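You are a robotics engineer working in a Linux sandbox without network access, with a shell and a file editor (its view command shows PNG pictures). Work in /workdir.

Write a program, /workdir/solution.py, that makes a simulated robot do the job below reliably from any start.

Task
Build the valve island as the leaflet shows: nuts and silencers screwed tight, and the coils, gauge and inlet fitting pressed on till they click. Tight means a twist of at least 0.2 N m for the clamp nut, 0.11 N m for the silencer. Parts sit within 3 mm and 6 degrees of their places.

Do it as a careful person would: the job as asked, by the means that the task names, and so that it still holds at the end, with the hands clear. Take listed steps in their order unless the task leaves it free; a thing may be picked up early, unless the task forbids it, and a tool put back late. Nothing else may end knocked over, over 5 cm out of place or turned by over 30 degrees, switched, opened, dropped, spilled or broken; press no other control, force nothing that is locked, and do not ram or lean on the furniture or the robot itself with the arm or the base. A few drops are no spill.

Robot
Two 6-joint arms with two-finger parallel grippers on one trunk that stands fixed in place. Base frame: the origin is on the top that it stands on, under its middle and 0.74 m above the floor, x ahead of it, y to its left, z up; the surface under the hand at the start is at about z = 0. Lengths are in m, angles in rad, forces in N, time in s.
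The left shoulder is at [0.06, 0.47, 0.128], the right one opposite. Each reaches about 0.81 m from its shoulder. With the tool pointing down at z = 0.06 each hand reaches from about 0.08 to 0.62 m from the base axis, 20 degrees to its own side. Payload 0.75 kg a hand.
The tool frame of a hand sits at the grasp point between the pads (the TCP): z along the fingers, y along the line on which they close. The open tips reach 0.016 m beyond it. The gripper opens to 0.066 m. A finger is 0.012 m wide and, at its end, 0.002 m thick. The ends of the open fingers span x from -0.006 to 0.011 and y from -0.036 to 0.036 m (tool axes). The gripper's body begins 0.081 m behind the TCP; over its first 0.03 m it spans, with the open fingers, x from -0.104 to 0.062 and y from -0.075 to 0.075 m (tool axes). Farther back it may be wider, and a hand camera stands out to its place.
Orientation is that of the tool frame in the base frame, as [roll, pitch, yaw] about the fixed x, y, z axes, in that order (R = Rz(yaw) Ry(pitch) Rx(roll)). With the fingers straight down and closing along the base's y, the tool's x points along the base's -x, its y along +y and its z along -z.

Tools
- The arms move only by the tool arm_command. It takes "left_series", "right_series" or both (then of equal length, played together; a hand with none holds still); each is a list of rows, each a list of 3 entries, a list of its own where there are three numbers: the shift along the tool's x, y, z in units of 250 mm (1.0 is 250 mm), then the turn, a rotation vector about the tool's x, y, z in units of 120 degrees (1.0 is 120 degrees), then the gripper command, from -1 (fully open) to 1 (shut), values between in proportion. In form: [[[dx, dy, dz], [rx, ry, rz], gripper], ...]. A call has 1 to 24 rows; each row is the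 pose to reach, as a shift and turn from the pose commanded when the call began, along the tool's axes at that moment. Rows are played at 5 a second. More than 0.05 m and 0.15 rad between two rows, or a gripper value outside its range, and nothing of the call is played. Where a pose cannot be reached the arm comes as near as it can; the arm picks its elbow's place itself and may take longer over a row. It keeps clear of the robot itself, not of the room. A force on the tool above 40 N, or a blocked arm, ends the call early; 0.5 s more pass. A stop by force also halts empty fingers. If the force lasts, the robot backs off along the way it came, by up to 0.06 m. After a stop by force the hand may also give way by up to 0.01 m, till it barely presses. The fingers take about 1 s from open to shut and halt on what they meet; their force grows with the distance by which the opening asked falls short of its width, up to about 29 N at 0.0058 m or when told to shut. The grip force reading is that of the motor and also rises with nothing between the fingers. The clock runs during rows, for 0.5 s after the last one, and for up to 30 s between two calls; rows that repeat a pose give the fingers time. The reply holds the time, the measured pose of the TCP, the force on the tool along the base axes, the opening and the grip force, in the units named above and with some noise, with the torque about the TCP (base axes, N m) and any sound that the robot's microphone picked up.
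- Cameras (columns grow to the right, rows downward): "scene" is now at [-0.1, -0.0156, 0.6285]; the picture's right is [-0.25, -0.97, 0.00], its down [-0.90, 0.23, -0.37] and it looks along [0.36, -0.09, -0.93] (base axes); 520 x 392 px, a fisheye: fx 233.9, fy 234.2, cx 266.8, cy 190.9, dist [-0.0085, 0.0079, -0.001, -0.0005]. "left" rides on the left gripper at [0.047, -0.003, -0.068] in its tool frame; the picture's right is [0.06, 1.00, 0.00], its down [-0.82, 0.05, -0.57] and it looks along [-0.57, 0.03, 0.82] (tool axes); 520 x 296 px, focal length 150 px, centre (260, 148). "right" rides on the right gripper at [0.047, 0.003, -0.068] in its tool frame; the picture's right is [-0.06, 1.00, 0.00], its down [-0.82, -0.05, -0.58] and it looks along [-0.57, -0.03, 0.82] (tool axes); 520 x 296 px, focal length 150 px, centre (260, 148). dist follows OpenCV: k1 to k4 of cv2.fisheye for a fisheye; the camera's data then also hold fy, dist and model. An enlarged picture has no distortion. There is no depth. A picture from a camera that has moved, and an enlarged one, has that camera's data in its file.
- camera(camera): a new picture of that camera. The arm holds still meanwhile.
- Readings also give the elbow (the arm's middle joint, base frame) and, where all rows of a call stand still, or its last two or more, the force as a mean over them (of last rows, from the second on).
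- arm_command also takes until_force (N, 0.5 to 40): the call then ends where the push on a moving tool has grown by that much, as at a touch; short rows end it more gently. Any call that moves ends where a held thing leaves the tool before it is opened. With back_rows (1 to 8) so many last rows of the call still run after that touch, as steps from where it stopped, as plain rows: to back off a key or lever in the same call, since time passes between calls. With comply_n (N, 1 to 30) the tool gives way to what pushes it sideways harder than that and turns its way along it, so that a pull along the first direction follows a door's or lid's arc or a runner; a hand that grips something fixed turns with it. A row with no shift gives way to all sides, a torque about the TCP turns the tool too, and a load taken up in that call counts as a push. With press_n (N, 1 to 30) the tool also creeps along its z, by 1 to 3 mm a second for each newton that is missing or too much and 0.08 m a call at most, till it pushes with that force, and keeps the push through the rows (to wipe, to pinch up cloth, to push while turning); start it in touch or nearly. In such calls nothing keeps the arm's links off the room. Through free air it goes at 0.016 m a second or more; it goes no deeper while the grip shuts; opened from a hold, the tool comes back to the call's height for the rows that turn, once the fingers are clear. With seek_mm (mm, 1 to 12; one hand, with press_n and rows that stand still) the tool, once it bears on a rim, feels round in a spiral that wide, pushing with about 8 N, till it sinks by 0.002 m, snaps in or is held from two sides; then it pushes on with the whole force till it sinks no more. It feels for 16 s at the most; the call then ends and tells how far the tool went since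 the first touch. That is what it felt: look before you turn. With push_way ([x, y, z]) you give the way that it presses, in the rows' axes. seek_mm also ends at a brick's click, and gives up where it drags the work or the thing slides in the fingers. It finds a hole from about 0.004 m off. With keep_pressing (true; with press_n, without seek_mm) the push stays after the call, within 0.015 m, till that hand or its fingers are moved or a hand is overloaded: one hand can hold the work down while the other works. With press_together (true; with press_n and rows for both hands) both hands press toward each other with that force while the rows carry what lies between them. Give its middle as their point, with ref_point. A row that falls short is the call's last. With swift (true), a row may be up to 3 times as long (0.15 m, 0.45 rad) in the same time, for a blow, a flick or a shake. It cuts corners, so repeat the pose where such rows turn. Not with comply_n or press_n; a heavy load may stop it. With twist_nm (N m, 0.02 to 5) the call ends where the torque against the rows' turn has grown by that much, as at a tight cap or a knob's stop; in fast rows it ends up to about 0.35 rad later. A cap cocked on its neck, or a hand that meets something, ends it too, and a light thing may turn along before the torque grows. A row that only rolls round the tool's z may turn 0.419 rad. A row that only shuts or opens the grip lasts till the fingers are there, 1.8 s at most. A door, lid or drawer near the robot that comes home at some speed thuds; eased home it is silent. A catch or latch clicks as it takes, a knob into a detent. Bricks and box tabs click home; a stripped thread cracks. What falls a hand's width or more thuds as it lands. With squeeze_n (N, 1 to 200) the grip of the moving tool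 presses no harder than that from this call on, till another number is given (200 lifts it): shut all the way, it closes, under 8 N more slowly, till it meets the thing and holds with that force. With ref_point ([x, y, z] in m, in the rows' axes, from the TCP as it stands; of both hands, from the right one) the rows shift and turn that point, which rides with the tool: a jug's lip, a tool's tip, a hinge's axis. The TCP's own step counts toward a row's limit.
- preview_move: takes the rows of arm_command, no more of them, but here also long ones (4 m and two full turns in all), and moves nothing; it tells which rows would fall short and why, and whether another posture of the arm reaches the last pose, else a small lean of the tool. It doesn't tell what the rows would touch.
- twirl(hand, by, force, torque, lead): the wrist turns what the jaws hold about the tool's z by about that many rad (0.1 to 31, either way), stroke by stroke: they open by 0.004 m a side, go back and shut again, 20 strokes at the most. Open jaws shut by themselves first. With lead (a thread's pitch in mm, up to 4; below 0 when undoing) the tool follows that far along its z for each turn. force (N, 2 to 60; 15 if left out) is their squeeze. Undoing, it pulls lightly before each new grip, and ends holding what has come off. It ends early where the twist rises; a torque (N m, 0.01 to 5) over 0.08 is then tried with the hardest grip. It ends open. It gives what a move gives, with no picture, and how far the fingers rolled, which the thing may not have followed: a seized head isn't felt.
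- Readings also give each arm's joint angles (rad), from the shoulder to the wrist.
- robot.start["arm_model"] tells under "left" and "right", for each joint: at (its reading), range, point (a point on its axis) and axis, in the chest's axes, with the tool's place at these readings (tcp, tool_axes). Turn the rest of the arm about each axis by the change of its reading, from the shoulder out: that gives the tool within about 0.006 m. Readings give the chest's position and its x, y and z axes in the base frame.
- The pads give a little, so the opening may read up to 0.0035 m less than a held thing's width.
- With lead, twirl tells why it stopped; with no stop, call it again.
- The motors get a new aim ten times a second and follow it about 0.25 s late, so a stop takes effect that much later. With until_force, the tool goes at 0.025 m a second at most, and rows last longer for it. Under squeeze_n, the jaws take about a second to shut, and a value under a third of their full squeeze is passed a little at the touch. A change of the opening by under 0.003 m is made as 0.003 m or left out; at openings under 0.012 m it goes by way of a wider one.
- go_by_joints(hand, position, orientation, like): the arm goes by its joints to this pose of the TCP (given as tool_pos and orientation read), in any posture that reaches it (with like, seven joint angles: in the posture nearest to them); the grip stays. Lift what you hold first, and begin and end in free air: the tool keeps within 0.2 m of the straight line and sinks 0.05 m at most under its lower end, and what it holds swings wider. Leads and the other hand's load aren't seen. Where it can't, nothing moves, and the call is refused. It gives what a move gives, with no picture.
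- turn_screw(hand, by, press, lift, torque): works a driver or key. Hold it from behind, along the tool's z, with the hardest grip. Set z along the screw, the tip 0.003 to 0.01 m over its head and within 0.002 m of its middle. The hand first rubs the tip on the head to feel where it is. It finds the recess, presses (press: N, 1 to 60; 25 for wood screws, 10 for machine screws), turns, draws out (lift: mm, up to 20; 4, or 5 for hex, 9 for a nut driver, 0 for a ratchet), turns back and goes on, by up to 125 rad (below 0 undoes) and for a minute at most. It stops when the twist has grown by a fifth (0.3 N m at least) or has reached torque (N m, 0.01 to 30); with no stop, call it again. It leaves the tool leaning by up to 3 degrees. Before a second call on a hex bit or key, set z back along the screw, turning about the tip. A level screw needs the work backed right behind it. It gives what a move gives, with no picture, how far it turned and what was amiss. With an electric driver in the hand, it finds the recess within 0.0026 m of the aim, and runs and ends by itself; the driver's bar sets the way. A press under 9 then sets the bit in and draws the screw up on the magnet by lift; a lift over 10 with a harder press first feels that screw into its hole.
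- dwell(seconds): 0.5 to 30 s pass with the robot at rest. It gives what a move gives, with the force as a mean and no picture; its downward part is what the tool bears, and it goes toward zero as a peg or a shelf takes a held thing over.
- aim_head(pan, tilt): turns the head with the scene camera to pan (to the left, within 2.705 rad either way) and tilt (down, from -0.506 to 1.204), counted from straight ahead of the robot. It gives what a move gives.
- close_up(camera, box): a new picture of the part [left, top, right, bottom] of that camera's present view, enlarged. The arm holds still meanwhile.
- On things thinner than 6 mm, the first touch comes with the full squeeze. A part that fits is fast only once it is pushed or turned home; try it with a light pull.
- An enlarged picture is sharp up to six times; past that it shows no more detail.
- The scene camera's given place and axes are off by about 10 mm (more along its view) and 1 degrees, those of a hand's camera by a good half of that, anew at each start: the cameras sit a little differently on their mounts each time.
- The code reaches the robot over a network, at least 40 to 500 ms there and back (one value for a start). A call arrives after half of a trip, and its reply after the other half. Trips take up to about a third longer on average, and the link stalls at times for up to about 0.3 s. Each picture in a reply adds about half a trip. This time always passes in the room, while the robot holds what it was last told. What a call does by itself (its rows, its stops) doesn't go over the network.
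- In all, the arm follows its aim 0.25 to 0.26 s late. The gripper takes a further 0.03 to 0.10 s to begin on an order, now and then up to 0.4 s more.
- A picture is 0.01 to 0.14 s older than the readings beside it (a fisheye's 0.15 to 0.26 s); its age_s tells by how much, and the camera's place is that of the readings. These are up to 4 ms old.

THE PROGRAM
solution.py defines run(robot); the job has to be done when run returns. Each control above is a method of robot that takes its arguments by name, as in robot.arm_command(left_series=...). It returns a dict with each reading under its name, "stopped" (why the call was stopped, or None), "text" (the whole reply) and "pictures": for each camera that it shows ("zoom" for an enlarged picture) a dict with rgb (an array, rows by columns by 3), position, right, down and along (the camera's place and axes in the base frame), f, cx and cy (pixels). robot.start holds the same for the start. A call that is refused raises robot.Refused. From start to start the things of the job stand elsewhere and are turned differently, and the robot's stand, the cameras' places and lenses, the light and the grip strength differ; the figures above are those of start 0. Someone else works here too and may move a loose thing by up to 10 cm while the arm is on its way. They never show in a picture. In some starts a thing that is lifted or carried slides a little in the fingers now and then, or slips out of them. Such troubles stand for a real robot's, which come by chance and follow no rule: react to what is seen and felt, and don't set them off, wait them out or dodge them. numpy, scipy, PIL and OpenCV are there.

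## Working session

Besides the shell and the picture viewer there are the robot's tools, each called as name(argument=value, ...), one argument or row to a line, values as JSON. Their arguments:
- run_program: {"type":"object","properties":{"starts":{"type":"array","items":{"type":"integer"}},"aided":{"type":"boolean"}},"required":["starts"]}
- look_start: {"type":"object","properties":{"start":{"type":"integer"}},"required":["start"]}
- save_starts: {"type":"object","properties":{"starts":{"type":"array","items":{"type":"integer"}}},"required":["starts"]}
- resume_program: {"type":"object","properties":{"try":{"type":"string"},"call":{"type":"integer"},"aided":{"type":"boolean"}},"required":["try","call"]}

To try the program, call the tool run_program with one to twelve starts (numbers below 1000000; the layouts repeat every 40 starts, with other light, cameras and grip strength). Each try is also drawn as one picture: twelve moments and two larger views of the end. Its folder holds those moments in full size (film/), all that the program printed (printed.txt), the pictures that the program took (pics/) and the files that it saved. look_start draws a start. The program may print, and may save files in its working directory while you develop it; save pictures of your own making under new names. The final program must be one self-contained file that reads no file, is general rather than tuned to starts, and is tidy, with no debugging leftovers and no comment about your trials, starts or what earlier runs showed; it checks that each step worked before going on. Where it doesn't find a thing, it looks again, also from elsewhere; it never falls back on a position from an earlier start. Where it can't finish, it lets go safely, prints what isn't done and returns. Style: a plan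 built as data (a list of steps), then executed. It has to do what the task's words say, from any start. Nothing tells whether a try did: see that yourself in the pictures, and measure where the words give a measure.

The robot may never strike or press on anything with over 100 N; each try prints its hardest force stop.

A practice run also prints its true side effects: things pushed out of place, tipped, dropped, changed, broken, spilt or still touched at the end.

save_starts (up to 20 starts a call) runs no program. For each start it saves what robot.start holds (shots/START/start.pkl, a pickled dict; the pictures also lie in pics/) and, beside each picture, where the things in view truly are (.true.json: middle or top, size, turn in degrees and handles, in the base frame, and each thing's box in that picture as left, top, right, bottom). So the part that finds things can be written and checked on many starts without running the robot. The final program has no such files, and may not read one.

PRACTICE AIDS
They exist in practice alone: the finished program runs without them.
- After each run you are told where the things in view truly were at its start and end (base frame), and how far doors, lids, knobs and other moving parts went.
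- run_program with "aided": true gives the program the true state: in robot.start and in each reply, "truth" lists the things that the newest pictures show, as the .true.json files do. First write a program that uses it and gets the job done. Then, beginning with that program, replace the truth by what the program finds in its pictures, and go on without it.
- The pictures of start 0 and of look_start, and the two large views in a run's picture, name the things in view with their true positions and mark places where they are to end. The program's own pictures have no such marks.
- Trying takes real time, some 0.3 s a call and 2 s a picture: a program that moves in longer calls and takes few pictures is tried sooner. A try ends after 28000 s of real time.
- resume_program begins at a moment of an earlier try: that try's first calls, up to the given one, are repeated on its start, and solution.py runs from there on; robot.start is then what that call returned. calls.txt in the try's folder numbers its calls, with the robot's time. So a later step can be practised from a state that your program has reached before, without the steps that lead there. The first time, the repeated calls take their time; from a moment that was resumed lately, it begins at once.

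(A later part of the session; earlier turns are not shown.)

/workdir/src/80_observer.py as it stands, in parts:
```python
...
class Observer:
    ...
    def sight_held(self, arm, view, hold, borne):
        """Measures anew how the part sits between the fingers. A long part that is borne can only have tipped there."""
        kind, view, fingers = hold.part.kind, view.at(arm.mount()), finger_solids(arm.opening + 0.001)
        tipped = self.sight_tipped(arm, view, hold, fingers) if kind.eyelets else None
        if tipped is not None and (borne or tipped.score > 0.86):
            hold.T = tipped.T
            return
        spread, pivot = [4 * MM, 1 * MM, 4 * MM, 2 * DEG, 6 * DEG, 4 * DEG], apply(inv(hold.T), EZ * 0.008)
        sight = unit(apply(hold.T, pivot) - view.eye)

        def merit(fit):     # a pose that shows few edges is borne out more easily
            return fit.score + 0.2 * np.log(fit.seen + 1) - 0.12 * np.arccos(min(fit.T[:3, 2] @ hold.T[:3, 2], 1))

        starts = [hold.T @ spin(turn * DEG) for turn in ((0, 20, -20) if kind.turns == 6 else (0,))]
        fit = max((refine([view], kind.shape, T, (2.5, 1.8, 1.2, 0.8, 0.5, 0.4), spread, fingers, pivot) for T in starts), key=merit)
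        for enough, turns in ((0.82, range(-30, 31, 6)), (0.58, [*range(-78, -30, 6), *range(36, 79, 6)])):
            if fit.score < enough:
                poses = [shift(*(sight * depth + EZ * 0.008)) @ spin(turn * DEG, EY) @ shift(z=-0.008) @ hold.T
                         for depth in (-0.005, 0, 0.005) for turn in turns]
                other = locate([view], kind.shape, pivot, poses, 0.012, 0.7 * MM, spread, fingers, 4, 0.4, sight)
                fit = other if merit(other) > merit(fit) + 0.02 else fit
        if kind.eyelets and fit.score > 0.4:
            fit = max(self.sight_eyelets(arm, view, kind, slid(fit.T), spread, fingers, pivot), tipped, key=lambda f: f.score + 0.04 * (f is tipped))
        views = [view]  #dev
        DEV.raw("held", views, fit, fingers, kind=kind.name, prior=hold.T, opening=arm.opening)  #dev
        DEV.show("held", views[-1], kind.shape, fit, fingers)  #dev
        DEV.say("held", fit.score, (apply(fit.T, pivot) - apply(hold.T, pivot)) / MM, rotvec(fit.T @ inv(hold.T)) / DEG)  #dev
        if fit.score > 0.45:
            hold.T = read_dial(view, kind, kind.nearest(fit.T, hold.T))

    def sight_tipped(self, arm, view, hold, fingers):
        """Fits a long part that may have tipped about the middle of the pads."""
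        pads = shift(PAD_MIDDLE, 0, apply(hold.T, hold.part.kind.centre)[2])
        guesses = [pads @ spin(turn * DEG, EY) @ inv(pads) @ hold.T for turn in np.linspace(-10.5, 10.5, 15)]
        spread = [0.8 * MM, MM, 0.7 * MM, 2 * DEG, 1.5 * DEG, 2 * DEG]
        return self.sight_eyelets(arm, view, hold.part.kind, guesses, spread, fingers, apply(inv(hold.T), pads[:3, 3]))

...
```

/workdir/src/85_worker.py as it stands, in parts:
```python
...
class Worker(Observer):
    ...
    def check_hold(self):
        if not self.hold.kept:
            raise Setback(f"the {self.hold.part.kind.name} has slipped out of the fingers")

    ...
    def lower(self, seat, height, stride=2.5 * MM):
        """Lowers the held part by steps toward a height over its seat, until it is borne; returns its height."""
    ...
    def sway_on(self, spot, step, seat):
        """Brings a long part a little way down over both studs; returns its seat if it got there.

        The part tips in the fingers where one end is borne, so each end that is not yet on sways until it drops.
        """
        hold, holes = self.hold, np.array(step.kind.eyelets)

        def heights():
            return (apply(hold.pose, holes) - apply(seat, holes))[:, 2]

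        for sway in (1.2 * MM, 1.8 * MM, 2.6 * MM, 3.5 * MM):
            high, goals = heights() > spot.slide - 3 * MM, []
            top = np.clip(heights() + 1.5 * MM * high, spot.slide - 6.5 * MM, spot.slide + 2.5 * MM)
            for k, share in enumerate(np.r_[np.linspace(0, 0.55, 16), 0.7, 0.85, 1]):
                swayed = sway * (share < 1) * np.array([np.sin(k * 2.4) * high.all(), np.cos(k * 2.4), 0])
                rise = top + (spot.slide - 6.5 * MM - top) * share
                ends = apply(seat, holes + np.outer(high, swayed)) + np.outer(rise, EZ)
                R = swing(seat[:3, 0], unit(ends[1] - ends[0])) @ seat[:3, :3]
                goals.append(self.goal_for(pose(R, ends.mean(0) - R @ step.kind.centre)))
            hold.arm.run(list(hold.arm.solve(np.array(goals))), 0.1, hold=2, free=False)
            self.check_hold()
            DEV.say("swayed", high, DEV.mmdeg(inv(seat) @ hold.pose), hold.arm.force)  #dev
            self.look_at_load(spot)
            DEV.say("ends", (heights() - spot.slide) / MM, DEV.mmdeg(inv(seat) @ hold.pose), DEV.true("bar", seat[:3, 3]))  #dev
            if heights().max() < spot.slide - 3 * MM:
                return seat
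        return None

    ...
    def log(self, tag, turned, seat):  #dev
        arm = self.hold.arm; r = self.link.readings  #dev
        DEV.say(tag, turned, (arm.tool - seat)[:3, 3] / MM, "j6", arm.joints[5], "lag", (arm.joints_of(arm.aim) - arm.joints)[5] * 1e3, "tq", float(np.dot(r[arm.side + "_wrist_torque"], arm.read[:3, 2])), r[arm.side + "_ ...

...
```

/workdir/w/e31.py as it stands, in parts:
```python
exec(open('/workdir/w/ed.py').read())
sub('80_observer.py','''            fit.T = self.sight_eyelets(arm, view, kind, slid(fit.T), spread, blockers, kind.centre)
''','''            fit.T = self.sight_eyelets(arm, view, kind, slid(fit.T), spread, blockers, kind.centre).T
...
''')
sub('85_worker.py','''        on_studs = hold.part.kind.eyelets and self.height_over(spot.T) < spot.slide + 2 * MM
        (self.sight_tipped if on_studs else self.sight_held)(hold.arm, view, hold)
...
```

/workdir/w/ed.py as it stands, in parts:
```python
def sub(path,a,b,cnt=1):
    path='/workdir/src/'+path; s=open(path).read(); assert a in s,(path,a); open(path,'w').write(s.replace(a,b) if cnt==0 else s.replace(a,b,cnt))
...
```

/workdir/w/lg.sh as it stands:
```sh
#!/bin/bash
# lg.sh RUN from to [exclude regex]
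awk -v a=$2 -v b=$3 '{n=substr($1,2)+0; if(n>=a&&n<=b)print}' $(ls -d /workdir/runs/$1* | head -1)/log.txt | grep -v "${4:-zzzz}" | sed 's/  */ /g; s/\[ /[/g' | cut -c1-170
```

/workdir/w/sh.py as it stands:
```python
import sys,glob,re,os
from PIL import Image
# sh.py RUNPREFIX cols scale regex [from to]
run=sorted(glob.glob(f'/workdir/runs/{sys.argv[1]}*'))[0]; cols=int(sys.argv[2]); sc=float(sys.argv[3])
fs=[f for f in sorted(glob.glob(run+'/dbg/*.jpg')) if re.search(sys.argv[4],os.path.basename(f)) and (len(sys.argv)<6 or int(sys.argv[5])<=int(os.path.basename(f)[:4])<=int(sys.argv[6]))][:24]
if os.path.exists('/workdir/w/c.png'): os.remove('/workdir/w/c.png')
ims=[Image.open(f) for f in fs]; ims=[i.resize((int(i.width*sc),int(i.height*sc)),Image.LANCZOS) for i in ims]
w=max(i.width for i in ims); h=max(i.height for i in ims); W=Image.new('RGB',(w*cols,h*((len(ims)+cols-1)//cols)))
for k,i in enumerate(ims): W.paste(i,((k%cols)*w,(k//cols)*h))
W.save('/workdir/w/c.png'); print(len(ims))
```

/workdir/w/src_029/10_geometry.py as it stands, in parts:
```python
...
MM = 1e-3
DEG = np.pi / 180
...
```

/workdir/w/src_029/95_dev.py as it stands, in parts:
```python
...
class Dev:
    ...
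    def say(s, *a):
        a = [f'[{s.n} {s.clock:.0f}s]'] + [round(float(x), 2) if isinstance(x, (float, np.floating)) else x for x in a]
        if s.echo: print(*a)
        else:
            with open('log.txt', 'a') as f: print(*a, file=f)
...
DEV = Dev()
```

```bash
cd /workdir; cat > w/bar.sh <<'E'
for d in /workdir/runs/$1*; do echo "== $d"; grep -E "TRIAL|ends|OUTCOME|SETBACK|CRASH" $d/log.txt | sed 's/  */ /g; s/\[ /[/g' | awk '/TRIAL/{printf "\n%s t%s:",$1,$4;next} /ends/{printf " (%.0f %.0f)",substr($4,2),$5;next} /OUTCOME/{printf " => z%.0f ty%s true %s %s",$6,$8,$(NF-2),$NF;next} {printf " %s",substr($0,1,70)}'; echo; done
E
bash w/bar.sh 031
```

```text
== /workdir/runs/031_start21

[59 t0: (-1 1) (-1 -5) (2 -2) (3 0) => z0 ty true 190s] none
[92 t1: (8 -15) (-7 -8) => z13 ty0.51 true 83] t2
[122 t2: (-3 -5) (-6 -7) => z12 ty0.27 true 88] t1
[155 t3: (6 1) (7 2) (11 -10) (-4 -4) => z18 ty1.15 true 85] t2
[196 t4: (4 1) (3 1) (8 -5) (0 -5) => z0 ty true 445s] none
[234 t5: (-3 -1) (-4 -1) (-5 -1) (-4 -2) => z0 ty true 520s] none
[269 t6: (0 -0) (-1 -0) (-2 0) (-1 0) => z0 ty true 594s] none
[301 t7: (-2 -1) (-1 -0) (0 -1) (-0 -4) => z0 ty true 663s] none
[332 t8: (1 -3) (-5 -6) => z13 ty0.21 true 88] t0
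== /workdir/runs/031_start27

[59 t0: (-7 -7) => z13 ty0.05 true 87] t1
[83 t1: (-4 -3) => z14 ty0.06 true 88] t0
[106 t2: (-6 -7) => z13 ty0.26 true 87] t0
[131 t3: (-2 1) (-4 -3) (-4 -5) => z14 ty0.04 true 87] t0
[161 t4: (-7 -7) => z11 ty-0.11 true 85] t0
[183 t5: (-3 -3) (-5 -4) => z14 ty-0.22 true 89] t0
[211 t6: (-5 -4) => z13 ty0.03 true 86] t0
[233 t7: (-5 -3) => z11 ty-0.61 true 86] t0
[254 t8: (-6 -6) => z12 ty0.09 true 86] t1
== /workdir/runs/031_start64

[66 t0: (-1 0) (-6 -6) => z12 ty-0.32 true 88] t1
[92 t1: (-0 -0) (-1 -4) (-1 -5) (-2 -6) => z0 ty true 237s] none
[124 t2: (-2 -0) (-7 -6) => z13 ty-0.43 true 89] t1
[152 t3: (-2 -0) (-8 -7) => z12 ty-0.19 true 88] t1
[178 t4: (-6 -6) => z13 ty-0.05 true 89] t1
[200 t5: (-7 -5) => z13 ty-0.63 true 89] t1
[221 t6: (-1 -0) (-5 -5) => z13 ty-0.28 true 89] t1
[250 t7: (-9 -7) => z13 ty-0.54 true 89] t1
[271 t8: (-1 0) (-1 0) (-8 -6) => z13 ty-0.36 true 89] t1
== /workdir/runs/031_start65

[64 t0: (-6 -4) => z14 ty0.38 true 88] t0
[87 t1: (2 -6) (-5 -9) => z12 ty1.15 true 86] t1
[112 t2: (-1 -2) (-5 -4) => z13 ty-0.14 true 87] t0
[140 t3: (-6 -4) => z14 ty-0.8 true 88] t1
[162 t4: (-3 -2) (-4 -5) => z13 ty-0.02 true 87] t0
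[185 t5: (1 1) (2 1) (-5 -6) => z13 ty0.21 true 88] t1
[220 t6: (1 1) (2 1) (-5 -6) => z12 ty0.31 true 87] t1
[251 t7: (2 1) (2 1) (-3 -7) => z11 ty1.33 true 85] t2
[283 t8: (-5 -5) => z11 ty0.38 true 85] t1
```

```bash
cd /workdir; w/lg.sh 031_start21 44 125 "lowered\|island" | cut -c1-170; python3 w/sh.py 031_start21 3 0.9 eyelet 50 100; cp w/c.png w/a.png
```

```text
[44 116s] eyelet [52 57 57 95 96 96 55 55 52] 0.96 [0.53 0.26 -1.09 1.38 0.1 -0.01]
[44 116s] part clamp bar 0.96 [-1.35 1.02 -5.58] low -3.68
[44 116s] hop clamp bar left cost 1.05 legs 1 slant 15.0 checked 2 [497.6 203.39 0.83 -0.31 0.42 94.92] -> [286.25 -48.28 69.76 0. 0. 90.47]
[47 123s] at grasp [0.29 0.85 0.2 -0.24 0.23 -0.05] [0.4 -0.9 2.6]
[48 124s] gripped 17.7 18.0 33.3
[53 132s] eyelet [50 45 49 50 45 92 91 92 92 48 47 47 33 33 33] 0.92 [0.36 0.23 -1.55 0.07 -1.16 -0.34]
[54 132s] off [0.38 0.15 35.62 0.41 -1.56 0.01]
[56 137s] settled 1 [0.2 -0.11 27.08 0.29 -0.07 0.13]
[58 137s] eyelet [48 38 55 55 58 58 90 90 90 90 46 46 32 33 33] 0.9 [0.01 0. -0.48 -0.12 -0.27 -0.05]
[59 137s] off [-0.5 0.03 26.67 0.18 -0.3 0.14]
[59 137s] settled 0 [-0.5 0.03 26.67 0.18 -0.3 0.14]
[59 137s] TRIAL 0 [0. 0. -0.]
[62 150s] swayed [True True] [-0.19 -0.87 22.91 -0.31 0.47 0.15] [3.3 -4.1 -2.2]
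[64 150s] eyelet [48 48 54 54 35 84 83 83 82 44 44 43 36 35 35] 0.83 [-0.06 0.11 0.08 0.32 -1.13 0.12]
[64 150s] ends [-0.84 0.9 ] [-1.29 -0.42 23.04 0.13 -0.54 0.26] TRUE [287 -51 99] y90 t1
[67 164s] swayed [True True] [0.18 0.05 18.23 -0.11 0.2 -0.03] [4.9 -7.8 -2.7]
[69 164s] eyelet [48 51 51 41 43 54 81 81 82 81 41 41 34 34 34] 0.81 [-0.98 0.57 2.03 0.38 0.85 -0.12]
[69 164s] ends [-1.2 -4.75] [-1.5 0.85 20.02 0.35 1.1 -0.14] TRUE [286 -51 94] y90 t1
[71 175s] swayed [True False] [-0.79 1.01 20.69 -0.13 0.42 -0.07] [-3. 6.5 -2.2]
[73 175s] eyelet [49 49 52 52 43 44 85 85 85 84 44 44 35 35 35] 0.85 [-1.08 -0.03 2.24 0.21 0.91 0.16]
[73 175s] ends [2.15 -2.13] [-2.35 0.97 23. 0.07 1.33 0.16] TRUE [286 -51 95] y90 t0
[76 190s] swayed [True True] [-0.41 0.38 22.73 -0.24 0.52 -0.04] [1.9 -4.3 -3.5]
[78 190s] eyelet [41 47 47 59 59 39 82 82 82 82 47 46 47 35 34] 0.82 [-1.42 0.01 1.51 -0.12 0.26 0. ]
[78 190s] ends [2.99 0.27] [-1.95 0.6 24.63 -0.24 0.85 -0.02] TRUE [286 -49 95] y90 t1
[78 190s] OUTCOME none
[82 195s] eyelet [46 49 46 52 53 41 86 86 86 86 48 48 48 35 34] 0.86 [1.06 -0.32 -1.86 -0.42 -0.59 -0.1 ]
[83 195s] off [1.72 -0.84 41.21 -0.68 -0.52 0.03]
[86 202s] settled 2 [0.29 -0.2 28.44 0.08 -0.13 0.28]
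[88 202s] eyelet [46 46 40 51 52 54 83 83 83 83 49 48 48 32 32] 0.83 [0.54 0.13 0.34 -0.04 0.51 -0.05]
[89 202s] eyelet [49 49 49 83 83 65 65 65 51] 0.83 [0.98 0.09 -0.43 0.64 0.55 -0.01]
[89 202s] held 0.83 [-0.52 0.12 -0.34] [0.03 0.51 0.06]
[90 202s] off [1.05 0. 28.3 0.14 0.32 0.22]
[92 208s] settled 2 [0.23 0.11 27.29 -0.29 0.57 0.28]
[92 208s] TRIAL 1 [-0.95 -0.21 0.46]
[94 219s] swayed [True True] [0.75 0.2 18.91 0.23 0.3 0.19] [5. -8.7 0.2]
[96 219s] eyelet [25 43 43 46 29 36 53 53 44 44 45 69 70 70 46] 0.7 [-0.33 -0.06 1.98 -0.27 6.57 -0.13]
[96 219s] ends [7.58 -14.67] [0.01 0.32 19.49 -0.11 6.95 0.07] TRUE [287 -50 91] y91 t5
[98 230s] swayed [True False] [1.4 0.78 15.24 0.2 0.29 -0.14] [-3.7 7.8 -4. ]
[100 230s] eyelet [53 53 38 53 53 54 84 84 83 83 49 49 39 40 39] 0.84 [-0.28 0.02 -0.09 -0.19 0.15 -0.22]
[100 230s] ends [-6.99 -8.4 ] [0.91 1.05 15.3 0.05 0.44 -0.36] TRUE [286 -49 86] y90 t2
[104 233s] eyelet [49 40 48 48 56 56 79 79 79 47 46 46 46 31 32] 0.79 [-0.61 0.15 0.69 0.3 0.17 -0.05]
[104 233s] OUTCOME [-1.46 1.04 13.17 0.42 0.51 0.04] TRUE [286 -50 83] y90 t2
[110 242s] eyelet [52 49 86 86 85 85 50 50 49 35 35 35 27 27 27] 0.86 [1.25 -0.41 -3.29 -0.45 -6.2 0.76]
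[111 242s] eyelet [45 50 50 91 91 91 66 63 69] 0.91 [-0.51 -0.06 -0.79 -0.22 -0.53 0.03]
[111 242s] held 0.91 [-3.54 -0.23 4.73] [0.56 -8.1 -0.93]
[111 242s] hop clamp bar left cost 0.57 legs 1 slant 17.09 checked 4 [497.6 203.39 0.83 -0.31 0.42 94.92] -> [286.25 -48.28 69.76 0. 0. 90.47]
[114 246s] eyelet [48 41 49 48 45 45 91 91 91 91 47 46 46 31 31] 0.91 [-0.11 -0.01 0.09 -0.2 0.22 -0.04]
[115 246s] off [2.82 0.2 44.71 -0.29 0.37 0.24]
[118 253s] settled 2 [0.12 0.37 30.85 0.03 0.11 0.17]
[120 253s] eyelet [51 39 36 60 60 58 90 90 90 91 46 46 45 31 31] 0.91 [-0.02 0.03 0.27 0.05 0.07 -0.02]
[121 253s] off [-0.58 -0.19 30.14 0.22 -0.21 0.23]
[122 257s] settled 0 [-0.65 0.34 27.8 0.26 -0.07 0.07]
[122 257s] TRIAL 2 [-0. -0. 0.]
[125 268s] swayed [True True] [-0.12 0.36 18.69 0.14 0.35 0.01] [3.2 -6. -1.5]
11
```

View /workdir/w/a.png

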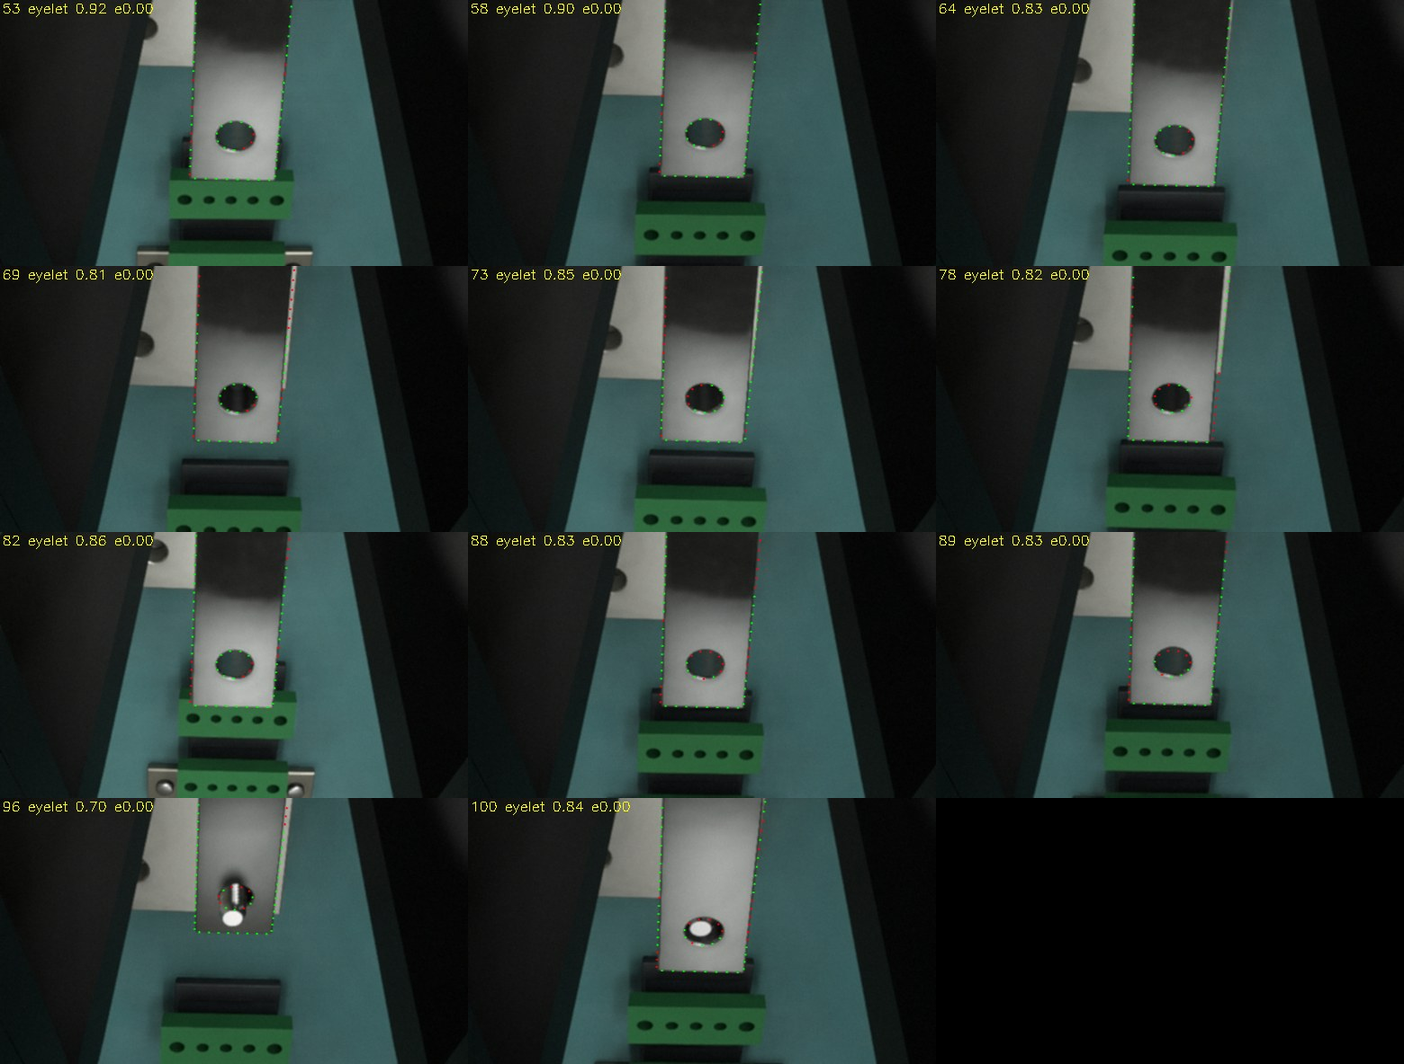

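```bash
cd /workdir; cat > w/e32.py <<'E'
exec(open('/workdir/w/ed.py').read())
sub('80_observer.py','self.sight_tipped(arm, view, hold, fingers) if','self.sight_tipped(arm, view, hold, fingers, (0.12 if borne else 0.6) * MM) if')
sub('80_observer.py','def sight_tipped(self, arm, view, hold, fingers):','def sight_tipped(self, arm, view, hold, fingers, play):')
sub('80_observer.py','spread = [0.8 * MM, MM, 0.7 * MM, 2 * DEG','spread = [play, 0.5 * MM, play, 2 * DEG')
sub('85_worker.py','''0.1, hold=2, free=False)
            self.check_hold()
            DEV.say("swayed"''','''0.1, hold=1, free=False)
            self.lower(seat, spot.slide - 6.5 * MM)
            DEV.say("swayed"''')
E
python3 w/e32.py; for s in 19 21 23 26 31 20 24 27; do echo == $s;  awk '/STEP 19 /{p=1} p' runs/029_start$s/log.txt | grep -E "hop|held|seated|RESULT|SETBACK| off |pushed|FELT" | tail -22 | sed 's/  */ /g; s/\[ /[/g; s/ [0-9]*s\]/]/; s/checked.*//' | cut -c1-125 | grep -E "RESULT|seated|SETB|hop|off"| tail -9; done
```

```text
== 19
[1421] seated inlet fitting 0.74 [0.03 -0.06 0.38 -0.03 -0. -131.09] [0.73 0.67 0.74 0.73 0.68 0.73 0.43 0.42 0.42 0.28 0.22 
[1421] RESULT inlet fitting [0.03 -0.06 0.38 -0.02 0.02 -11.09] 
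[1421] SETBACK the inlet fitting does not sit at its place
[1422] hop inlet fitting right cost 0.71 legs 1 slant 0.0 
[1426] seated inlet fitting 0.8 [-0.07 -0. 0.2 0.05 -0.32 -133.89] [0.79 0.75 0.8 0.76 0.75 0.8 0.44 0.43 0.35 0.29 0.27 0.27
[1426] hop inlet fitting right cost 0.71 legs 1 slant 0.0 
[1435] off [-0.08 -0.52 -0.59 0.3 -0.97 3.02]
[1445] seated inlet fitting 0.8 [-0.03 -0.12 0.4 0.02 -0.64 -116.73] [0.8 0.74 0.72 0.8 0.74 0.72 0.35 0.34 0.33 0.25 0.24 0.
[1445] RESULT inlet fitting [-0.12 0.01 0.4 -0.46 -0.28 3.27] 
== 21
[1349] seated inlet fitting 0.77 [0.27 -0.14 1.66 -0.23 -0.48 169.76] [0.74 0.68 0.76 0.75 0.68 0.77 0.52 0.47 0.49 0.35 0.35
[1349] RESULT inlet fitting [0.22 -0.23 1.66 0.32 -0.15 -10.24] TRUE [281 -188 37] y21 t0
[1349] SETBACK the inlet fitting does not sit at its place
[1350] hop inlet fitting right cost 0.71 legs 1 slant 0.0 
[1353] seated inlet fitting 0.78 [-0.13 -0.02 0.75 0.26 -0. 170.72] [0.78 0.71 0.75 0.74 0.71 0.77 0.75 0.73 0.73 0.28 0.29 0
[1353] hop inlet fitting right cost 0.71 legs 1 slant 0.0 
[1364] off [-0.11 -0.2 -0.4 1.07 0.06 -4.48]
[1378] seated inlet fitting 0.74 [-0.11 0.05 0.52 0.21 -0.18 -177.8 ] [0.74 0.71 0.7 0.73 0.71 0.7 0.72 0.7 0.7 0.26 0.28 0.3
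[1378] RESULT inlet fitting [-0.15 0.09 0.52 -0.12 -0.13 2.2 ] TRUE [281 -188 37] y33 t0
== 23
[1188] seated inlet fitting 0.85 [-0.04 -0.05 1.37 0.61 0.64 -137.17] [0.81 0.79 0.84 0.83 0.83 0.85 0.82 0.56 0.84 0.32 0.27
[1188] RESULT inlet fitting [-0.12 -0.24 1.36 0.67 -0.17 -17.17] 
[1188] SETBACK the inlet fitting does not sit at its place
[1189] hop inlet fitting right cost 0.75 legs 1 slant 0.0 
[1192] seated inlet fitting 0.81 [-0.23 -0.21 1.21 0.2 0.4 -137.84] [0.78 0.78 0.81 0.81 0.81 0.81 0.33 0.37 0.37 0.27 0.31 0
[1192] hop inlet fitting right cost 0.73 legs 1 slant 0.0 
[1203] off [-0.02 -0.31 -0.39 0.2 -0.74 4.17]
[1217] seated inlet fitting 0.81 [-0.05 -0.04 0.57 0.09 0.01 -114.7 ] [0.81 0.8 0.74 0.81 0.81 0.74 0.34 0.33 0.34 0.26 0.25 
[1217] RESULT inlet fitting [-0.07 -0.05 0.57 0.04 -0.06 5.3 ] 
== 26
[1423] seated inlet fitting 0.76 [0.17 -0.13 0.86 0.06 0.06 19.51] [0.72 0.76 0.7 0.71 0.75 0.71 0.71 0.74 0.7 0.48 0.34 0.47
[1423] RESULT inlet fitting [0.19 -0.14 0.86 0.06 0.06 19.51] 
[1423] SETBACK the inlet fitting does not sit at its place
[1424] hop inlet fitting right cost 0.96 legs 1 slant 0.0 
[1427] seated inlet fitting 0.78 [0.1 -0.16 2.56 0.11 0. 19.69] [0.74 0.77 0.74 0.75 0.78 0.75 0.75 0.77 0.73 0.29 0.29 0.29]
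[1427] hop inlet fitting right cost 0.96 legs 1 slant 0.0 
[1436] off [0.67 0.33 0.39 -0.46 -0.11 -4.8 ]
[1444] seated inlet fitting 0.74 [-0.19 -0.09 0.6 -0. 0.35 61.52] [0.74 0.69 0.7 0.74 0.72 0.72 0.71 0.67 0.68 0.31 0.29 0.32
[1444] RESULT inlet fitting [-0.1 -0.04 0.6 -0.17 0.29 1.52] 
== 31
[2386] hop inlet fitting left cost 12.81 legs 2 slant 45.0 
[2411] hop inlet fitting left cost 12.8 legs 2 slant 45.0 
[2425] hop inlet fitting right cost 0.57 legs 1 slant 0.0 
[2430] hop inlet fitting right cost 0.63 legs 1 slant 0.0 
[2439] off [-0.4 -0.46 29.37 -0.06 0.35 0.41]
[2446] off [-0.88 -0.64 17.02 0.31 -0.05 -0.13]
[2456] off [1.15 0.01 1.03 -0.78 -2.9 1.39]
[2469] seated inlet fitting 0.78 [0.14 0.11 1.78 -0.18 -0.34 -66.1 ] [0.78 0.74 0.76 0.78 0.72 0.78 0.77 0.72 0.77 0.33 0.35 
[2469] RESULT inlet fitting [0.09 0.21 1.78 -0.31 -0.19 -6.1 ] 
== 20
[1063] hop inlet fitting right cost 12.51 legs 2 slant 45.0 
[1075] hop inlet fitting right cost 12.48 legs 2 slant 45.0 
[1091] hop inlet fitting right cost 0.27 legs 1 slant 0.0 
[1094] hop inlet fitting right cost 0.37 legs 1 slant 0.0 
[1102] off [-1.87 1.57 29.66 1.71 -1.19 -0.11]
[1106] off [-0.57 -1.04 16.84 -0.02 -0.34 0.31]
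[1120] off [0.33 -0.19 0.46 -0.08 -0.51 -0.01]
[1126] seated inlet fitting 0.77 [0.09 -0.03 0.4 -0.03 -0.2 60.52] [0.77 0.73 0.71 0.76 0.73 0.71 0.45 0.46 0.46 0.22 0.26 0.
[1126] RESULT inlet fitting [0.04 -0.05 0.4 0.07 -0.19 0.52] 
== 24
[1114] hop inlet fitting right cost 12.53 legs 2 slant 45.0 
[1126] hop inlet fitting right cost 12.48 legs 2 slant 45.0 
[1142] hop inlet fitting right cost 0.28 legs 1 slant 0.0 
[1145] hop inlet fitting right cost 0.3 legs 1 slant 0.0 
[1152] off [0.24 0.51 28.1 1.8 -2.66 -0.64]
[1159] off [0.62 -0.19 16.96 -0.15 0.18 -0.01]
[1171] off [-0.3 -0.46 0.43 -0.17 1.19 -0.85]
[1177] seated inlet fitting 0.74 [-0.15 0.43 1.24 0.34 0.12 61.74] [0.73 0.71 0.67 0.74 0.72 0.68 0.44 0.43 0.44 0.24 0.27 0.
[1177] RESULT inlet fitting [-0.08 0.36 1.24 0.23 0.26 1.74] TRUE [281 -188 37] y-149 t0
== 27
[1993] hop inlet fitting right cost 0.25 legs 1 slant 0.0 
[1996] hop inlet fitting right cost 0.33 legs 1 slant 0.0 
[2004] off [-0.97 1.31 28.7 -0.03 -0.94 -1.18]
[2011] off [-1.91 0.01 15.88 -0.51 0.23 0.46]
[2021] off [-7.34 3.04 36.64 11.19 20.36 1.41]
[2028] off [-1.27 0.7 17.14 0.08 0.12 -0.62]
[2042] off [0.09 -0.62 0.82 -0.17 -0.24 -0.25]
[2055] seated inlet fitting 0.75 [-0.13 0.07 2.36 0.38 -0.01 119.17] [0.75 0.73 0.74 0.75 0.73 0.73 0.74 0.73 0.72 0.72 0.7 0
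[2055] RESULT inlet fitting [-0.05 0.02 2.36 0.17 0.26 -0.83] 
```

```bash
cd /workdir; for s in 23 26 21; do echo == $s;  awk '/STEP 19 /{p=1} p' runs/029_start$s/log.txt | grep -E "hop|held|part in|seated|RESULT|SETBACK| off |pushed|FELT|heard|gripped" | sed 's/  */ /g; s/\[ /[/g; s/ [0-9]*s\]/]/; s/checked [0-9]*//; s/inlet fitting//' | cut -c1-125 | awk '/does not sit/{n++} {a[NR]=$0} n==1&&!m{m=NR} END{for(i=m-17;i<=m+8;i++)print a[i]}'; done
```

```text
== 23
[1109] held 0.77 [-1.65 0.22 0.29] [4.96 1.9 -4.49]
[1118] hop  right cost 0.28 legs 1 slant 0.0  [130. -90. -0. 0. 0. -0.84] -> [281.74 -87.73 21.19 -0. -0. -179.84]
[1121] part  0.8 [-0.7 3.44 1.19] low 1.14
[1121] hop  right cost 0.3 legs 1 slant 0.0  [129.44 -86.43 0.05 0.48 -0.48 -6.55] -> [281.74 -87.73 21.19 -0. -0. -179.84]
[1126] gripped 13.5 14.0 30.9
[1129] held 0.85 [-0.9 -0.44 1.33] [0.3 1.02 0.53]
[1130] off [2.42 -0.26 27.81 -1.39 -1.16 -0.84]
[1135] held 0.83 [-0.13 -0.05 0.22] [-0.09 0.02 0.3 ]
[1136] off [1.35 0.17 17.25 0.11 -0.04 -0.3 ]
[1147] held 0.6 [-0.18 0.7 -0.14] [0.45 0.59 25.07]
[1148] off [0.05 -0.09 0.73 -0.33 0.12 -25.18]
[1150] pushed 20 [-1.9, -3.1, -1.6] [281.59 -86.47 54.29]
[1151] pushed 27 [-1.2, -4.2, -1.2] [281.38 -86.36 54.1 ]
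[1158] > arm_command {'until_force': 20} heard: snap | stopped in row 7 (right hand): the force on the tool changed by as muc
[1158] pushed 20 [-0.7, -3.4, 0.3] [282.8 -88.15 70.24]
[1161] seated  0.82 [-0.08 -0.02 0.55 -0.06 0.04 -154.9 ] [0.75 0.82 0.78 0.74 0.81 0.81 0.44 0.43 0.47 0.26 0.24 0.25]
[1161] RESULT  [-0.06 -0.02 0.55 0.03 0.05 25.1 ] 
[1161] SETBACK the  does not sit at its place
[1162] hop  right cost 0.91 legs 1 slant 0.0  [281.66 -87.75 21.74 -0.06 0.04 -154.74] -> [281.74 -87.73 21.19 -0. -0. -119.8
[1166] seated  0.8 [-0.23 -0.29 1.61 -0.02 0.66 -154.78] [0.71 0.79 0.78 0.76 0.8 0.79 0.45 0.5 0.5 0.28 0.3 0.28]
[1166] hop  right cost 0.86 legs 1 slant 0.0  [281.51 -88.03 22.8 -0.02 0.66 -154.62] -> [281.74 -87.73 21.19 -0. -0. -119.84
[1170] gripped 14.2 14.0 30.7
[1171] held 0.81 [-1.85 -0.7 1.55] [-0.45 0.97 -5.81]
[1174] held 0.8 [-6.52 0.26 1.57] [-0.22 -2.24 2.23]
[1175] off [-2.42 -1.93 -2.02 -1.07 1.41 -2.61]
[1176] pushed 20 [-2.2, -0.9, 0.3] [283.29 -95.21 52. ]
== 26
[1367] gripped 15.2 14.0 28.2
[1371] held 0.61 [0.54 0.64 -1.53] [2.74 1.81 -0.03]
[1385] hop  right cost 0.27 legs 1 slant 0.0  [100. 50. -0. 0. 0. 154.32] -> [280.83 -240.8 20.83 0. 0. -0.12]
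[1391] part  0.76 [-2.06 0.51 -0. ] low -0.01
[1391] hop  right cost 0.29 legs 1 slant 0.0  [97.91 50.47 0.01 0.13 0.2 149.75] -> [280.83 -240.8 20.83 0. 0. -0.12]
[1395] gripped 13.4 14.0 27.9
[1398] held 0.78 [0. 0.42 -1.23] [0.74 -0.05 -0.48]
[1399] off [-0.57 -0.52 31.99 0.12 1.57 0.18]
[1402] held 0.78 [0.02 -0.07 0.04] [0.46 0.27 1.39]
[1403] off [-0.9 0.86 16.72 -0.15 0.46 -1.39]
[1415] held 0.77 [0.08 -0.82 0.36] [-0.03 -0.82 26.12]
[1416] off [-0.1 -0.79 -0.22 -0.65 -0.73 -25.62]
[1418] > arm_command {'until_force': 20} heard: snap | stopped in row 5 (right hand): the force on the tool changed by as muc
[1418] pushed 20 [1.3, 1.8, -6.4] [280.27 -243.7 51.29]
[1420] > arm_command {} heard: pop
[1423] seated  0.76 [0.17 -0.13 0.86 0.06 0.06 19.51] [0.72 0.76 0.7 0.71 0.75 0.71 0.71 0.74 0.7 0.48 0.34 0.47]
[1423] RESULT  [0.19 -0.14 0.86 0.06 0.06 19.51] 
[1423] SETBACK the  does not sit at its place
[1424] hop  right cost 0.96 legs 1 slant 0.0  [281. -240.93 21.69 0.06 0.06 19.39] -> [280.83 -240.8 20.83 0. 0. 59.88]
[1427] seated  0.78 [0.1 -0.16 2.56 0.11 0. 19.69] [0.74 0.77 0.74 0.75 0.78 0.75 0.75 0.77 0.73 0.29 0.29 0.29]
[1427] hop  right cost 0.96 legs 1 slant 0.0  [280.93 -240.96 23.39 0.11 0. 19.57] -> [280.83 -240.8 20.83 0. 0. 59.88]
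[1431] gripped 12.8 14.0 28.0
[1432] held 0.74 [-0.05 0.39 0.87] [-0.26 0.51 -6.45]
[1435] held 0.74 [-0.22 -0.08 0.52] [-0.04 0.42 4.52]
[1436] off [0.67 0.33 0.39 -0.46 -0.11 -4.8 ]
[1438] pushed 20 [-1.5, -1.4, 3.3] [279.38 -241.02 57.74]
== 21
[1280] part  0.76 [3.16 0.11 -0.09] low -0.13
[1280] hop  right cost 0.34 legs 1 slant 0.0  [133.35 -89.8 0.05 0.87 -0.03 -126.96] -> [282.67 -186.41 20.78 0. 0. 120.48]
[1282] part  0.8 [-0.08 -0.33 1.11] low 1.09
[1282] hop  right cost 0.36 legs 1 slant 0.0  [133.4 -90.17 0.07 1.24 -0.47 -121.69] -> [282.67 -186.41 20.78 0. 0. 120.48]
[1286] gripped 13.6 14.0 32.9
[1289] held 0.84 [-2.02 -0.62 1.71] [1.62 1.52 0.38]
[1290] off [-0.76 4.1 27.41 1.46 -2.46 -0.78]
[1292] held 0.81 [-0.19 -0. 0.37] [0.05 0.22 0.23]
[1293] off [-1.61 -0.05 17.41 -0.09 -0.6 -0.11]
[1305] held 0.77 [0.04 0.12 -0.43] [0.87 -0.77 23.86]
[1306] off [-0.79 0.3 0.42 -0.56 -0.43 -22.94]
[1308] pushed 20 [-3.0, -2.3, -1.5] [282.97 -185.25 55.63]
[1309] pushed 27 [-0.4, -0.2, -0.5] [282.78 -184.31 51.21]
[1316] > arm_command {'until_force': 20} heard: snap | stopped in row 5 (right hand): the force on the tool changed by as muc
[1316] pushed 20 [-3.0, -2.6, 3.1] [285.25 -188.44 69.99]
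[1320] seated  0.8 [0.11 -0.05 0.25 -0.24 -0.03 142.95] [0.74 0.8 0.79 0.75 0.79 0.77 0.49 0.48 0.5 0.27 0.26 0.29]
[1320] RESULT  [0.05 -0.04 0.25 -0.07 -0.17 22.95] TRUE [281 -188 37] y-7 t0
[1320] SETBACK the  does not sit at its place
[1321] hop  right cost 0.96 legs 1 slant 0.0  [282.78 -186.46 21.03 -0.24 -0.03 143.43] -> [282.67 -186.41 20.78 -0. -0. -179
[1325] seated  0.81 [-0.12 -0.22 1.49 0.23 -0.23 141.77] [0.75 0.79 0.77 0.77 0.81 0.78 0.57 0.79 0.72 0.28 0.27 0.26]
[1325] hop  right cost 0.96 legs 1 slant 0.0  [282.55 -186.63 22.27 0.23 -0.23 142.25] -> [282.67 -186.41 20.78 -0. -0. -179.
[1330] gripped 12.9 14.0 33.0
[1331] held 0.75 [-2.61 -0.77 2.26] [-0.58 0.31 -8.25]
[1335] held 0.77 [-2.04 1.14 -0.79] [-0.12 1.08 22.65]
[1336] off [-0.25 -0.45 -0.3 -0.08 0.92 -23.71]
[1338] pushed 20 [-0.7, -1.7, 0.0] [288.05 -189.94 56.58]
```

```bash
cd /workdir; grep -h -o "heard: [^|]*" runs/02[1-9]*/log.txt | sort | uniq -c | sort -rn | head -20; grep -n "pop" runs/02[1-9]*/log.txt | cut -c1-150; w/lg.sh 029_start26 1416 1444 "island\|seated" | cut -c1-140; sed -n 1418,1421p runs/029_start26/calls.txt
```

```text
    182 heard: snap 
     16 heard: pop
      2 heard: thud 
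      2 heard: pop 
runs/022_start55/log.txt:822:[983 1647s]    > arm_command {} heard: pop
runs/022_start55/log.txt:1053:[1236 2118s]    > arm_command {} heard: pop
runs/022_start55/log.txt:1091:[1275 2183s]    > arm_command {} heard: pop | stopped in row 11 (left hand): the arm was blocked (hand on something outs
runs/022_start55/log.txt:1111:[1296 2213s]    > arm_command {} heard: pop
runs/022_start55/log.txt:1135:[1320 2254s]    > arm_command {} heard: pop
runs/022_start69/log.txt:1189:[1278 2405s]    > arm_command {} heard: pop
runs/022_start69/log.txt:1230:[1332 2496s]    > arm_command {} heard: pop | stopped in row 15 (right hand): the arm was blocked (hand on something out
runs/026_start17/log.txt:883:[1126 2086s]    > arm_command {} heard: pop
runs/026_start5/log.txt:638:[759 1412s]    > arm_command {} heard: pop
runs/026_start5/log.txt:678:[793 1478s]    > arm_command {} heard: pop
runs/026_start5/log.txt:814:[947 1795s]    > arm_command {} heard: pop
runs/029_start21/log.txt:667:[829 1504s]    > arm_command {} heard: pop
runs/029_start21/log.txt:850:[1340 1952s]    > arm_command {} heard: pop
runs/029_start21/log.txt:875:[1368 1995s]    > arm_command {} heard: pop
runs/029_start23/log.txt:883:[1178 1991s]    > arm_command {} heard: pop
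runs/029_start23/log.txt:908:[1207 2037s]    > arm_command {} heard: pop
runs/029_start26/log.txt:893:[1420 1892s]    > arm_command {} heard: pop
runs/029_start31/log.txt:723:[2077 3710s]    > arm_command {} heard: pop
[1416 1885s] off [-0.1 -0.79 -0.22 -0.65 -0.73 -25.62]
[1418 1889s] > arm_command {'until_force': 20} heard: snap | stopped in row 5 (right hand): the force on the tool changed by as much as was 
[1418 1889s] pushed 20 [1.3, 1.8, -6.4] [280.27 -243.7 51.29]
[1420 1892s] > arm_command {} heard: pop
[1423 1894s] RESULT inlet fitting [0.19 -0.14 0.86 0.06 0.06 19.51] 
[1423 1894s] SETBACK the inlet fitting does not sit at its place
[1424 1898s] hop inlet fitting right cost 0.96 legs 1 slant 0.0 checked 140 [281. -240.93 21.69 0.06 0.06 19.39] -> [280.83 -240.8 20.83 0. 
[1427 1904s] hop inlet fitting right cost 0.96 legs 1 slant 0.0 checked 45 [280.93 -240.96 23.39 0.11 0. 19.57] -> [280.83 -240.8 20.83 0. 0
[1430 1912s] at grasp [-0.81 -0.81 1.16 -0.06 0.37 -0.04] [-0.4 -0.9 2.3]
[1431 1914s] gripped 12.8 14.0 28.0
[1432 1914s] held 0.74 [-0.05 0.39 0.87] [-0.26 0.51 -6.45]
[1434 1917s] lowered 2.06 [-0.04 0.44 0.59 -0.09 0.1 -0.06] [-3.6 -3.6 15.5]
[1435 1917s] held 0.74 [-0.22 -0.08 0.52] [-0.04 0.42 4.52]
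[1436 1917s] off [0.67 0.33 0.39 -0.46 -0.11 -4.8 ]
[1438 1921s] > arm_command {'until_force': 20} stopped in row 4 (right hand): the force on the tool changed by as much as was asked
[1438 1921s] pushed 20 [-1.5, -1.4, 3.3] [279.38 -241.02 57.74]
[1439 1922s] > arm_command {'until_force': 27} heard: snap | stopped in row 4 (right hand): the force on the tool changed by as much as was 
[1439 1922s] pushed 27 [-0.4, -0.4, 0.7] [278.96 -241.09 56.74]
[1444 1927s] RESULT inlet fitting [-0.1 -0.04 0.6 -0.17 0.29 1.52] 
[1444 1927s] saved real 1908 cpu 153
1418 1889.2 s arm_command
1419 1890.3 s arm_command
1420 1892.4 s arm_command
1421 1893.8 s arm_command
```

```bash
cd /workdir; f(){ echo "== $1 $2"; grep -E "STEP" runs/$1/log.txt | awk -v n=$2 '{k=substr($1,2)+0; if(k<=n)s=$0} END{print s}'; w/lg.sh $1 $(($2-$3)) $(($2+$4)) "island\|seated\|lowered\|held" | cut -c1-135; }; f 029_start21 829 4 14; f 029_start31 2077 4 12; f 029_start23 1178 2 8; f 029_start23 1207 2 8; f 026_start17 1126 3 8;  f 026_start5 759 3 8
```

```text
== 029_start21 829
[799 1446s] STEP 16 coil
[826 1498s] off [0.24 -0.05 -0.17 0.78 -0.32 0.01]
[827 1500s] > arm_command {'until_force': 20} stopped in row 6 (right hand): the force on the tool changed by as much as was asked
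[827 1500s] pushed 20 [-0.2, -0.1, -3.4] [316.54 -68.7 92.81]
[828 1502s] > arm_command {'until_force': 27} stopped in row 6 (right hand): the force on the tool changed by as much as was asked
[828 1502s] pushed 27 [-2.7, -4.4, -4.9] [316.51 -68.75 92.76]
[829 1504s] > arm_command {} heard: pop
[829 1504s] pulled 3.73 [-0.3 -0.3 -3.5]
[835 1514s] > arm_command {'until_force': 20} heard: snap | stopped in row 7 (right hand): the force on the tool changed by as much as 
[835 1514s] pushed 20 [-4.3, -6.8, -1.8] [315.93 -64.71 112.62]
[838 1517s] RESULT coil [-0.26 0.27 -0.17 -0.22 0.64 0.31] TRUE [315 -70 83] y0 t0
[838 1517s] saved real 1496 cpu 85
[838 1517s] STEP 17 coil
[838 1517s] hop coil right cost 0.16 legs 1 slant 0.0 checked 2 [431.03 -492.87 0.11 0.32 -0.33 39.1 ] -> [316.02 -108.13 69.78 0. 0. 9
[841 1524s] part coil 0.95 [5.11 -12.96 0.73] low 0.67
[841 1524s] hop coil right cost 0.19 legs 1 slant 0.0 checked 2 [435.96 -505.87 0.18 0.43 0.54 38.34] -> [316.02 -108.13 69.78 0. 0. 90
[843 1528s] at grasp [0.19 -0.41 0.14 -0.13 0.11 -0.06] [0.6 0.2 4. ]
== 029_start31 2077
[1729 3534s] STEP 18 gauge
[2074 3704s] off [-1.24 0.71 -1.05 0.27 -0.34 0.58]
[2075 3707s] > arm_command {'until_force': 20} stopped in row 5 (left hand): the force on the tool passed its limit at 41 N (the readin
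[2075 3707s] pushed 20 [0.5, 0.7, -1.4] [224.06 188.27 60.07]
[2076 3709s] > arm_command {'until_force': 27} stopped in row 4 (left hand): the force on the tool changed by as much as was asked
[2076 3709s] pushed 27 [-0.9, 1.8, -2.9] [224.08 188.16 59.82]
[2077 3710s] > arm_command {} heard: pop
[2077 3710s] pulled 4.82 [2.7 -1.6 -4.9]
[2083 3721s] > arm_command {'until_force': 20} heard: snap | stopped in row 5 (left hand): the force on the tool changed by as much as 
[2083 3721s] pushed 20 [-0.7, 1.3, 2.3] [226.27 186.77 71.87]
[2087 3724s] RESULT gauge [-0.21 -0.09 -0.29 -0.3 -0.21 -1.61] 
[2087 3724s] saved real 3116 cpu 536
[2087 3724s] STEP 19 inlet fitting
== 029_start23 1178
[1073 1830s] STEP 19 inlet fitting
[1176 1987s] > arm_command {'until_force': 20} stopped in row 5 (right hand): the force on the tool changed by as much as was asked
[1176 1987s] pushed 20 [-2.2, -0.9, 0.3] [283.29 -95.21 52. ]
[1177 1989s] > arm_command {'until_force': 27} stopped in row 5 (right hand): the force on the tool changed by as much as was asked
[1177 1989s] pushed 27 [-1.0, -1.3, -0.5] [283.29 -95.3 51.82]
[1178 1991s] > arm_command {} heard: pop
[1178 1991s] pulled 4.18 [0.7 0.3 -3.5]
[1184 2001s] > arm_command {'until_force': 20} heard: snap | stopped in row 7 (right hand): the force on the tool changed by as much as
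[1184 2001s] pushed 20 [-2.5, -2.9, 0.5] [282.92 -83.15 70.11]
== 029_start23 1207
[1073 1830s] STEP 19 inlet fitting
[1205 2033s] > arm_command {'until_force': 20} stopped in row 7 (right hand): the force on the tool changed by as much as was asked
[1205 2033s] pushed 20 [-0.2, 1.3, -1.2] [282.42 -91.53 54.59]
[1206 2035s] > arm_command {'until_force': 27} stopped in row 7 (right hand): the force on the tool changed by as much as was asked
[1206 2035s] pushed 27 [-0.1, -0.1, 0.0] [282.21 -89.22 48.71]
[1207 2037s] > arm_command {} heard: pop
[1207 2037s] pulled 3.89 [0.5 0.1 -0.6]
[1213 2047s] > arm_command {'until_force': 20} heard: snap | stopped in row 6 (right hand): the force on the tool changed by as much as
[1213 2047s] pushed 20 [-1.0, -1.9, 1.5] [282.47 -84.65 70.33]
== 026_start17 1126
[982 1793s] STEP 19 inlet fitting
[1123 2080s] off [-0.3 -0.09 -0.32 -1.14 0.08 -6.96]
[1124 2083s] > arm_command {'until_force': 20} stopped in row 4 (right hand): the force on the tool changed by as much as was asked
[1124 2083s] pushed 20 [1.2, 0.4, -2.3] [296.67 -187.34 57.24]
[1125 2085s] > arm_command {'until_force': 27} stopped in row 4 (right hand): the force on the tool changed by as much as was asked
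[1125 2085s] pushed 27 [1.4, 0.4, -3.3] [296.6 -187.36 57.18]
[1126 2086s] > arm_command {} heard: pop
[1126 2086s] pulled 4.72 [0.9 1.1 -5.4]
[1132 2097s] > arm_command {'until_force': 20} heard: snap | stopped in row 5 (right hand): the force on the tool changed by as much as
[1132 2097s] pushed 20 [-2.7, -3.5, -0.8] [295.23 -182.86 70.54]
== 026_start5 759
[735 1364s] STEP 14 coil
[756 1406s] off [-0.37 -0.06 0.32 -0.31 0.01 1.3 ]
[757 1409s] > arm_command {'until_force': 20} stopped in row 4 (left hand): the force on the tool changed by as much as was asked
[757 1409s] pushed 20 [-0.2, -0.3, -5.8] [315.38 206.61 96.39]
[758 1411s] > arm_command {'until_force': 27} stopped in row 5 (left hand): the force on the tool changed by as much as was asked
[758 1411s] pushed 27 [-2.8, 1.3, -4.0] [315.39 206.62 96.28]
[759 1412s] > arm_command {} heard: pop
[759 1412s] pulled 4.41 [0.8 -0.9 -3.2]
[765 1423s] > arm_command {'until_force': 20} heard: snap | stopped in row 5 (left hand): the force on the tool changed by as much as w
[765 1423s] pushed 20 [-1.4, 2.1, -1.2] [314.01 203.71 112.52]
```

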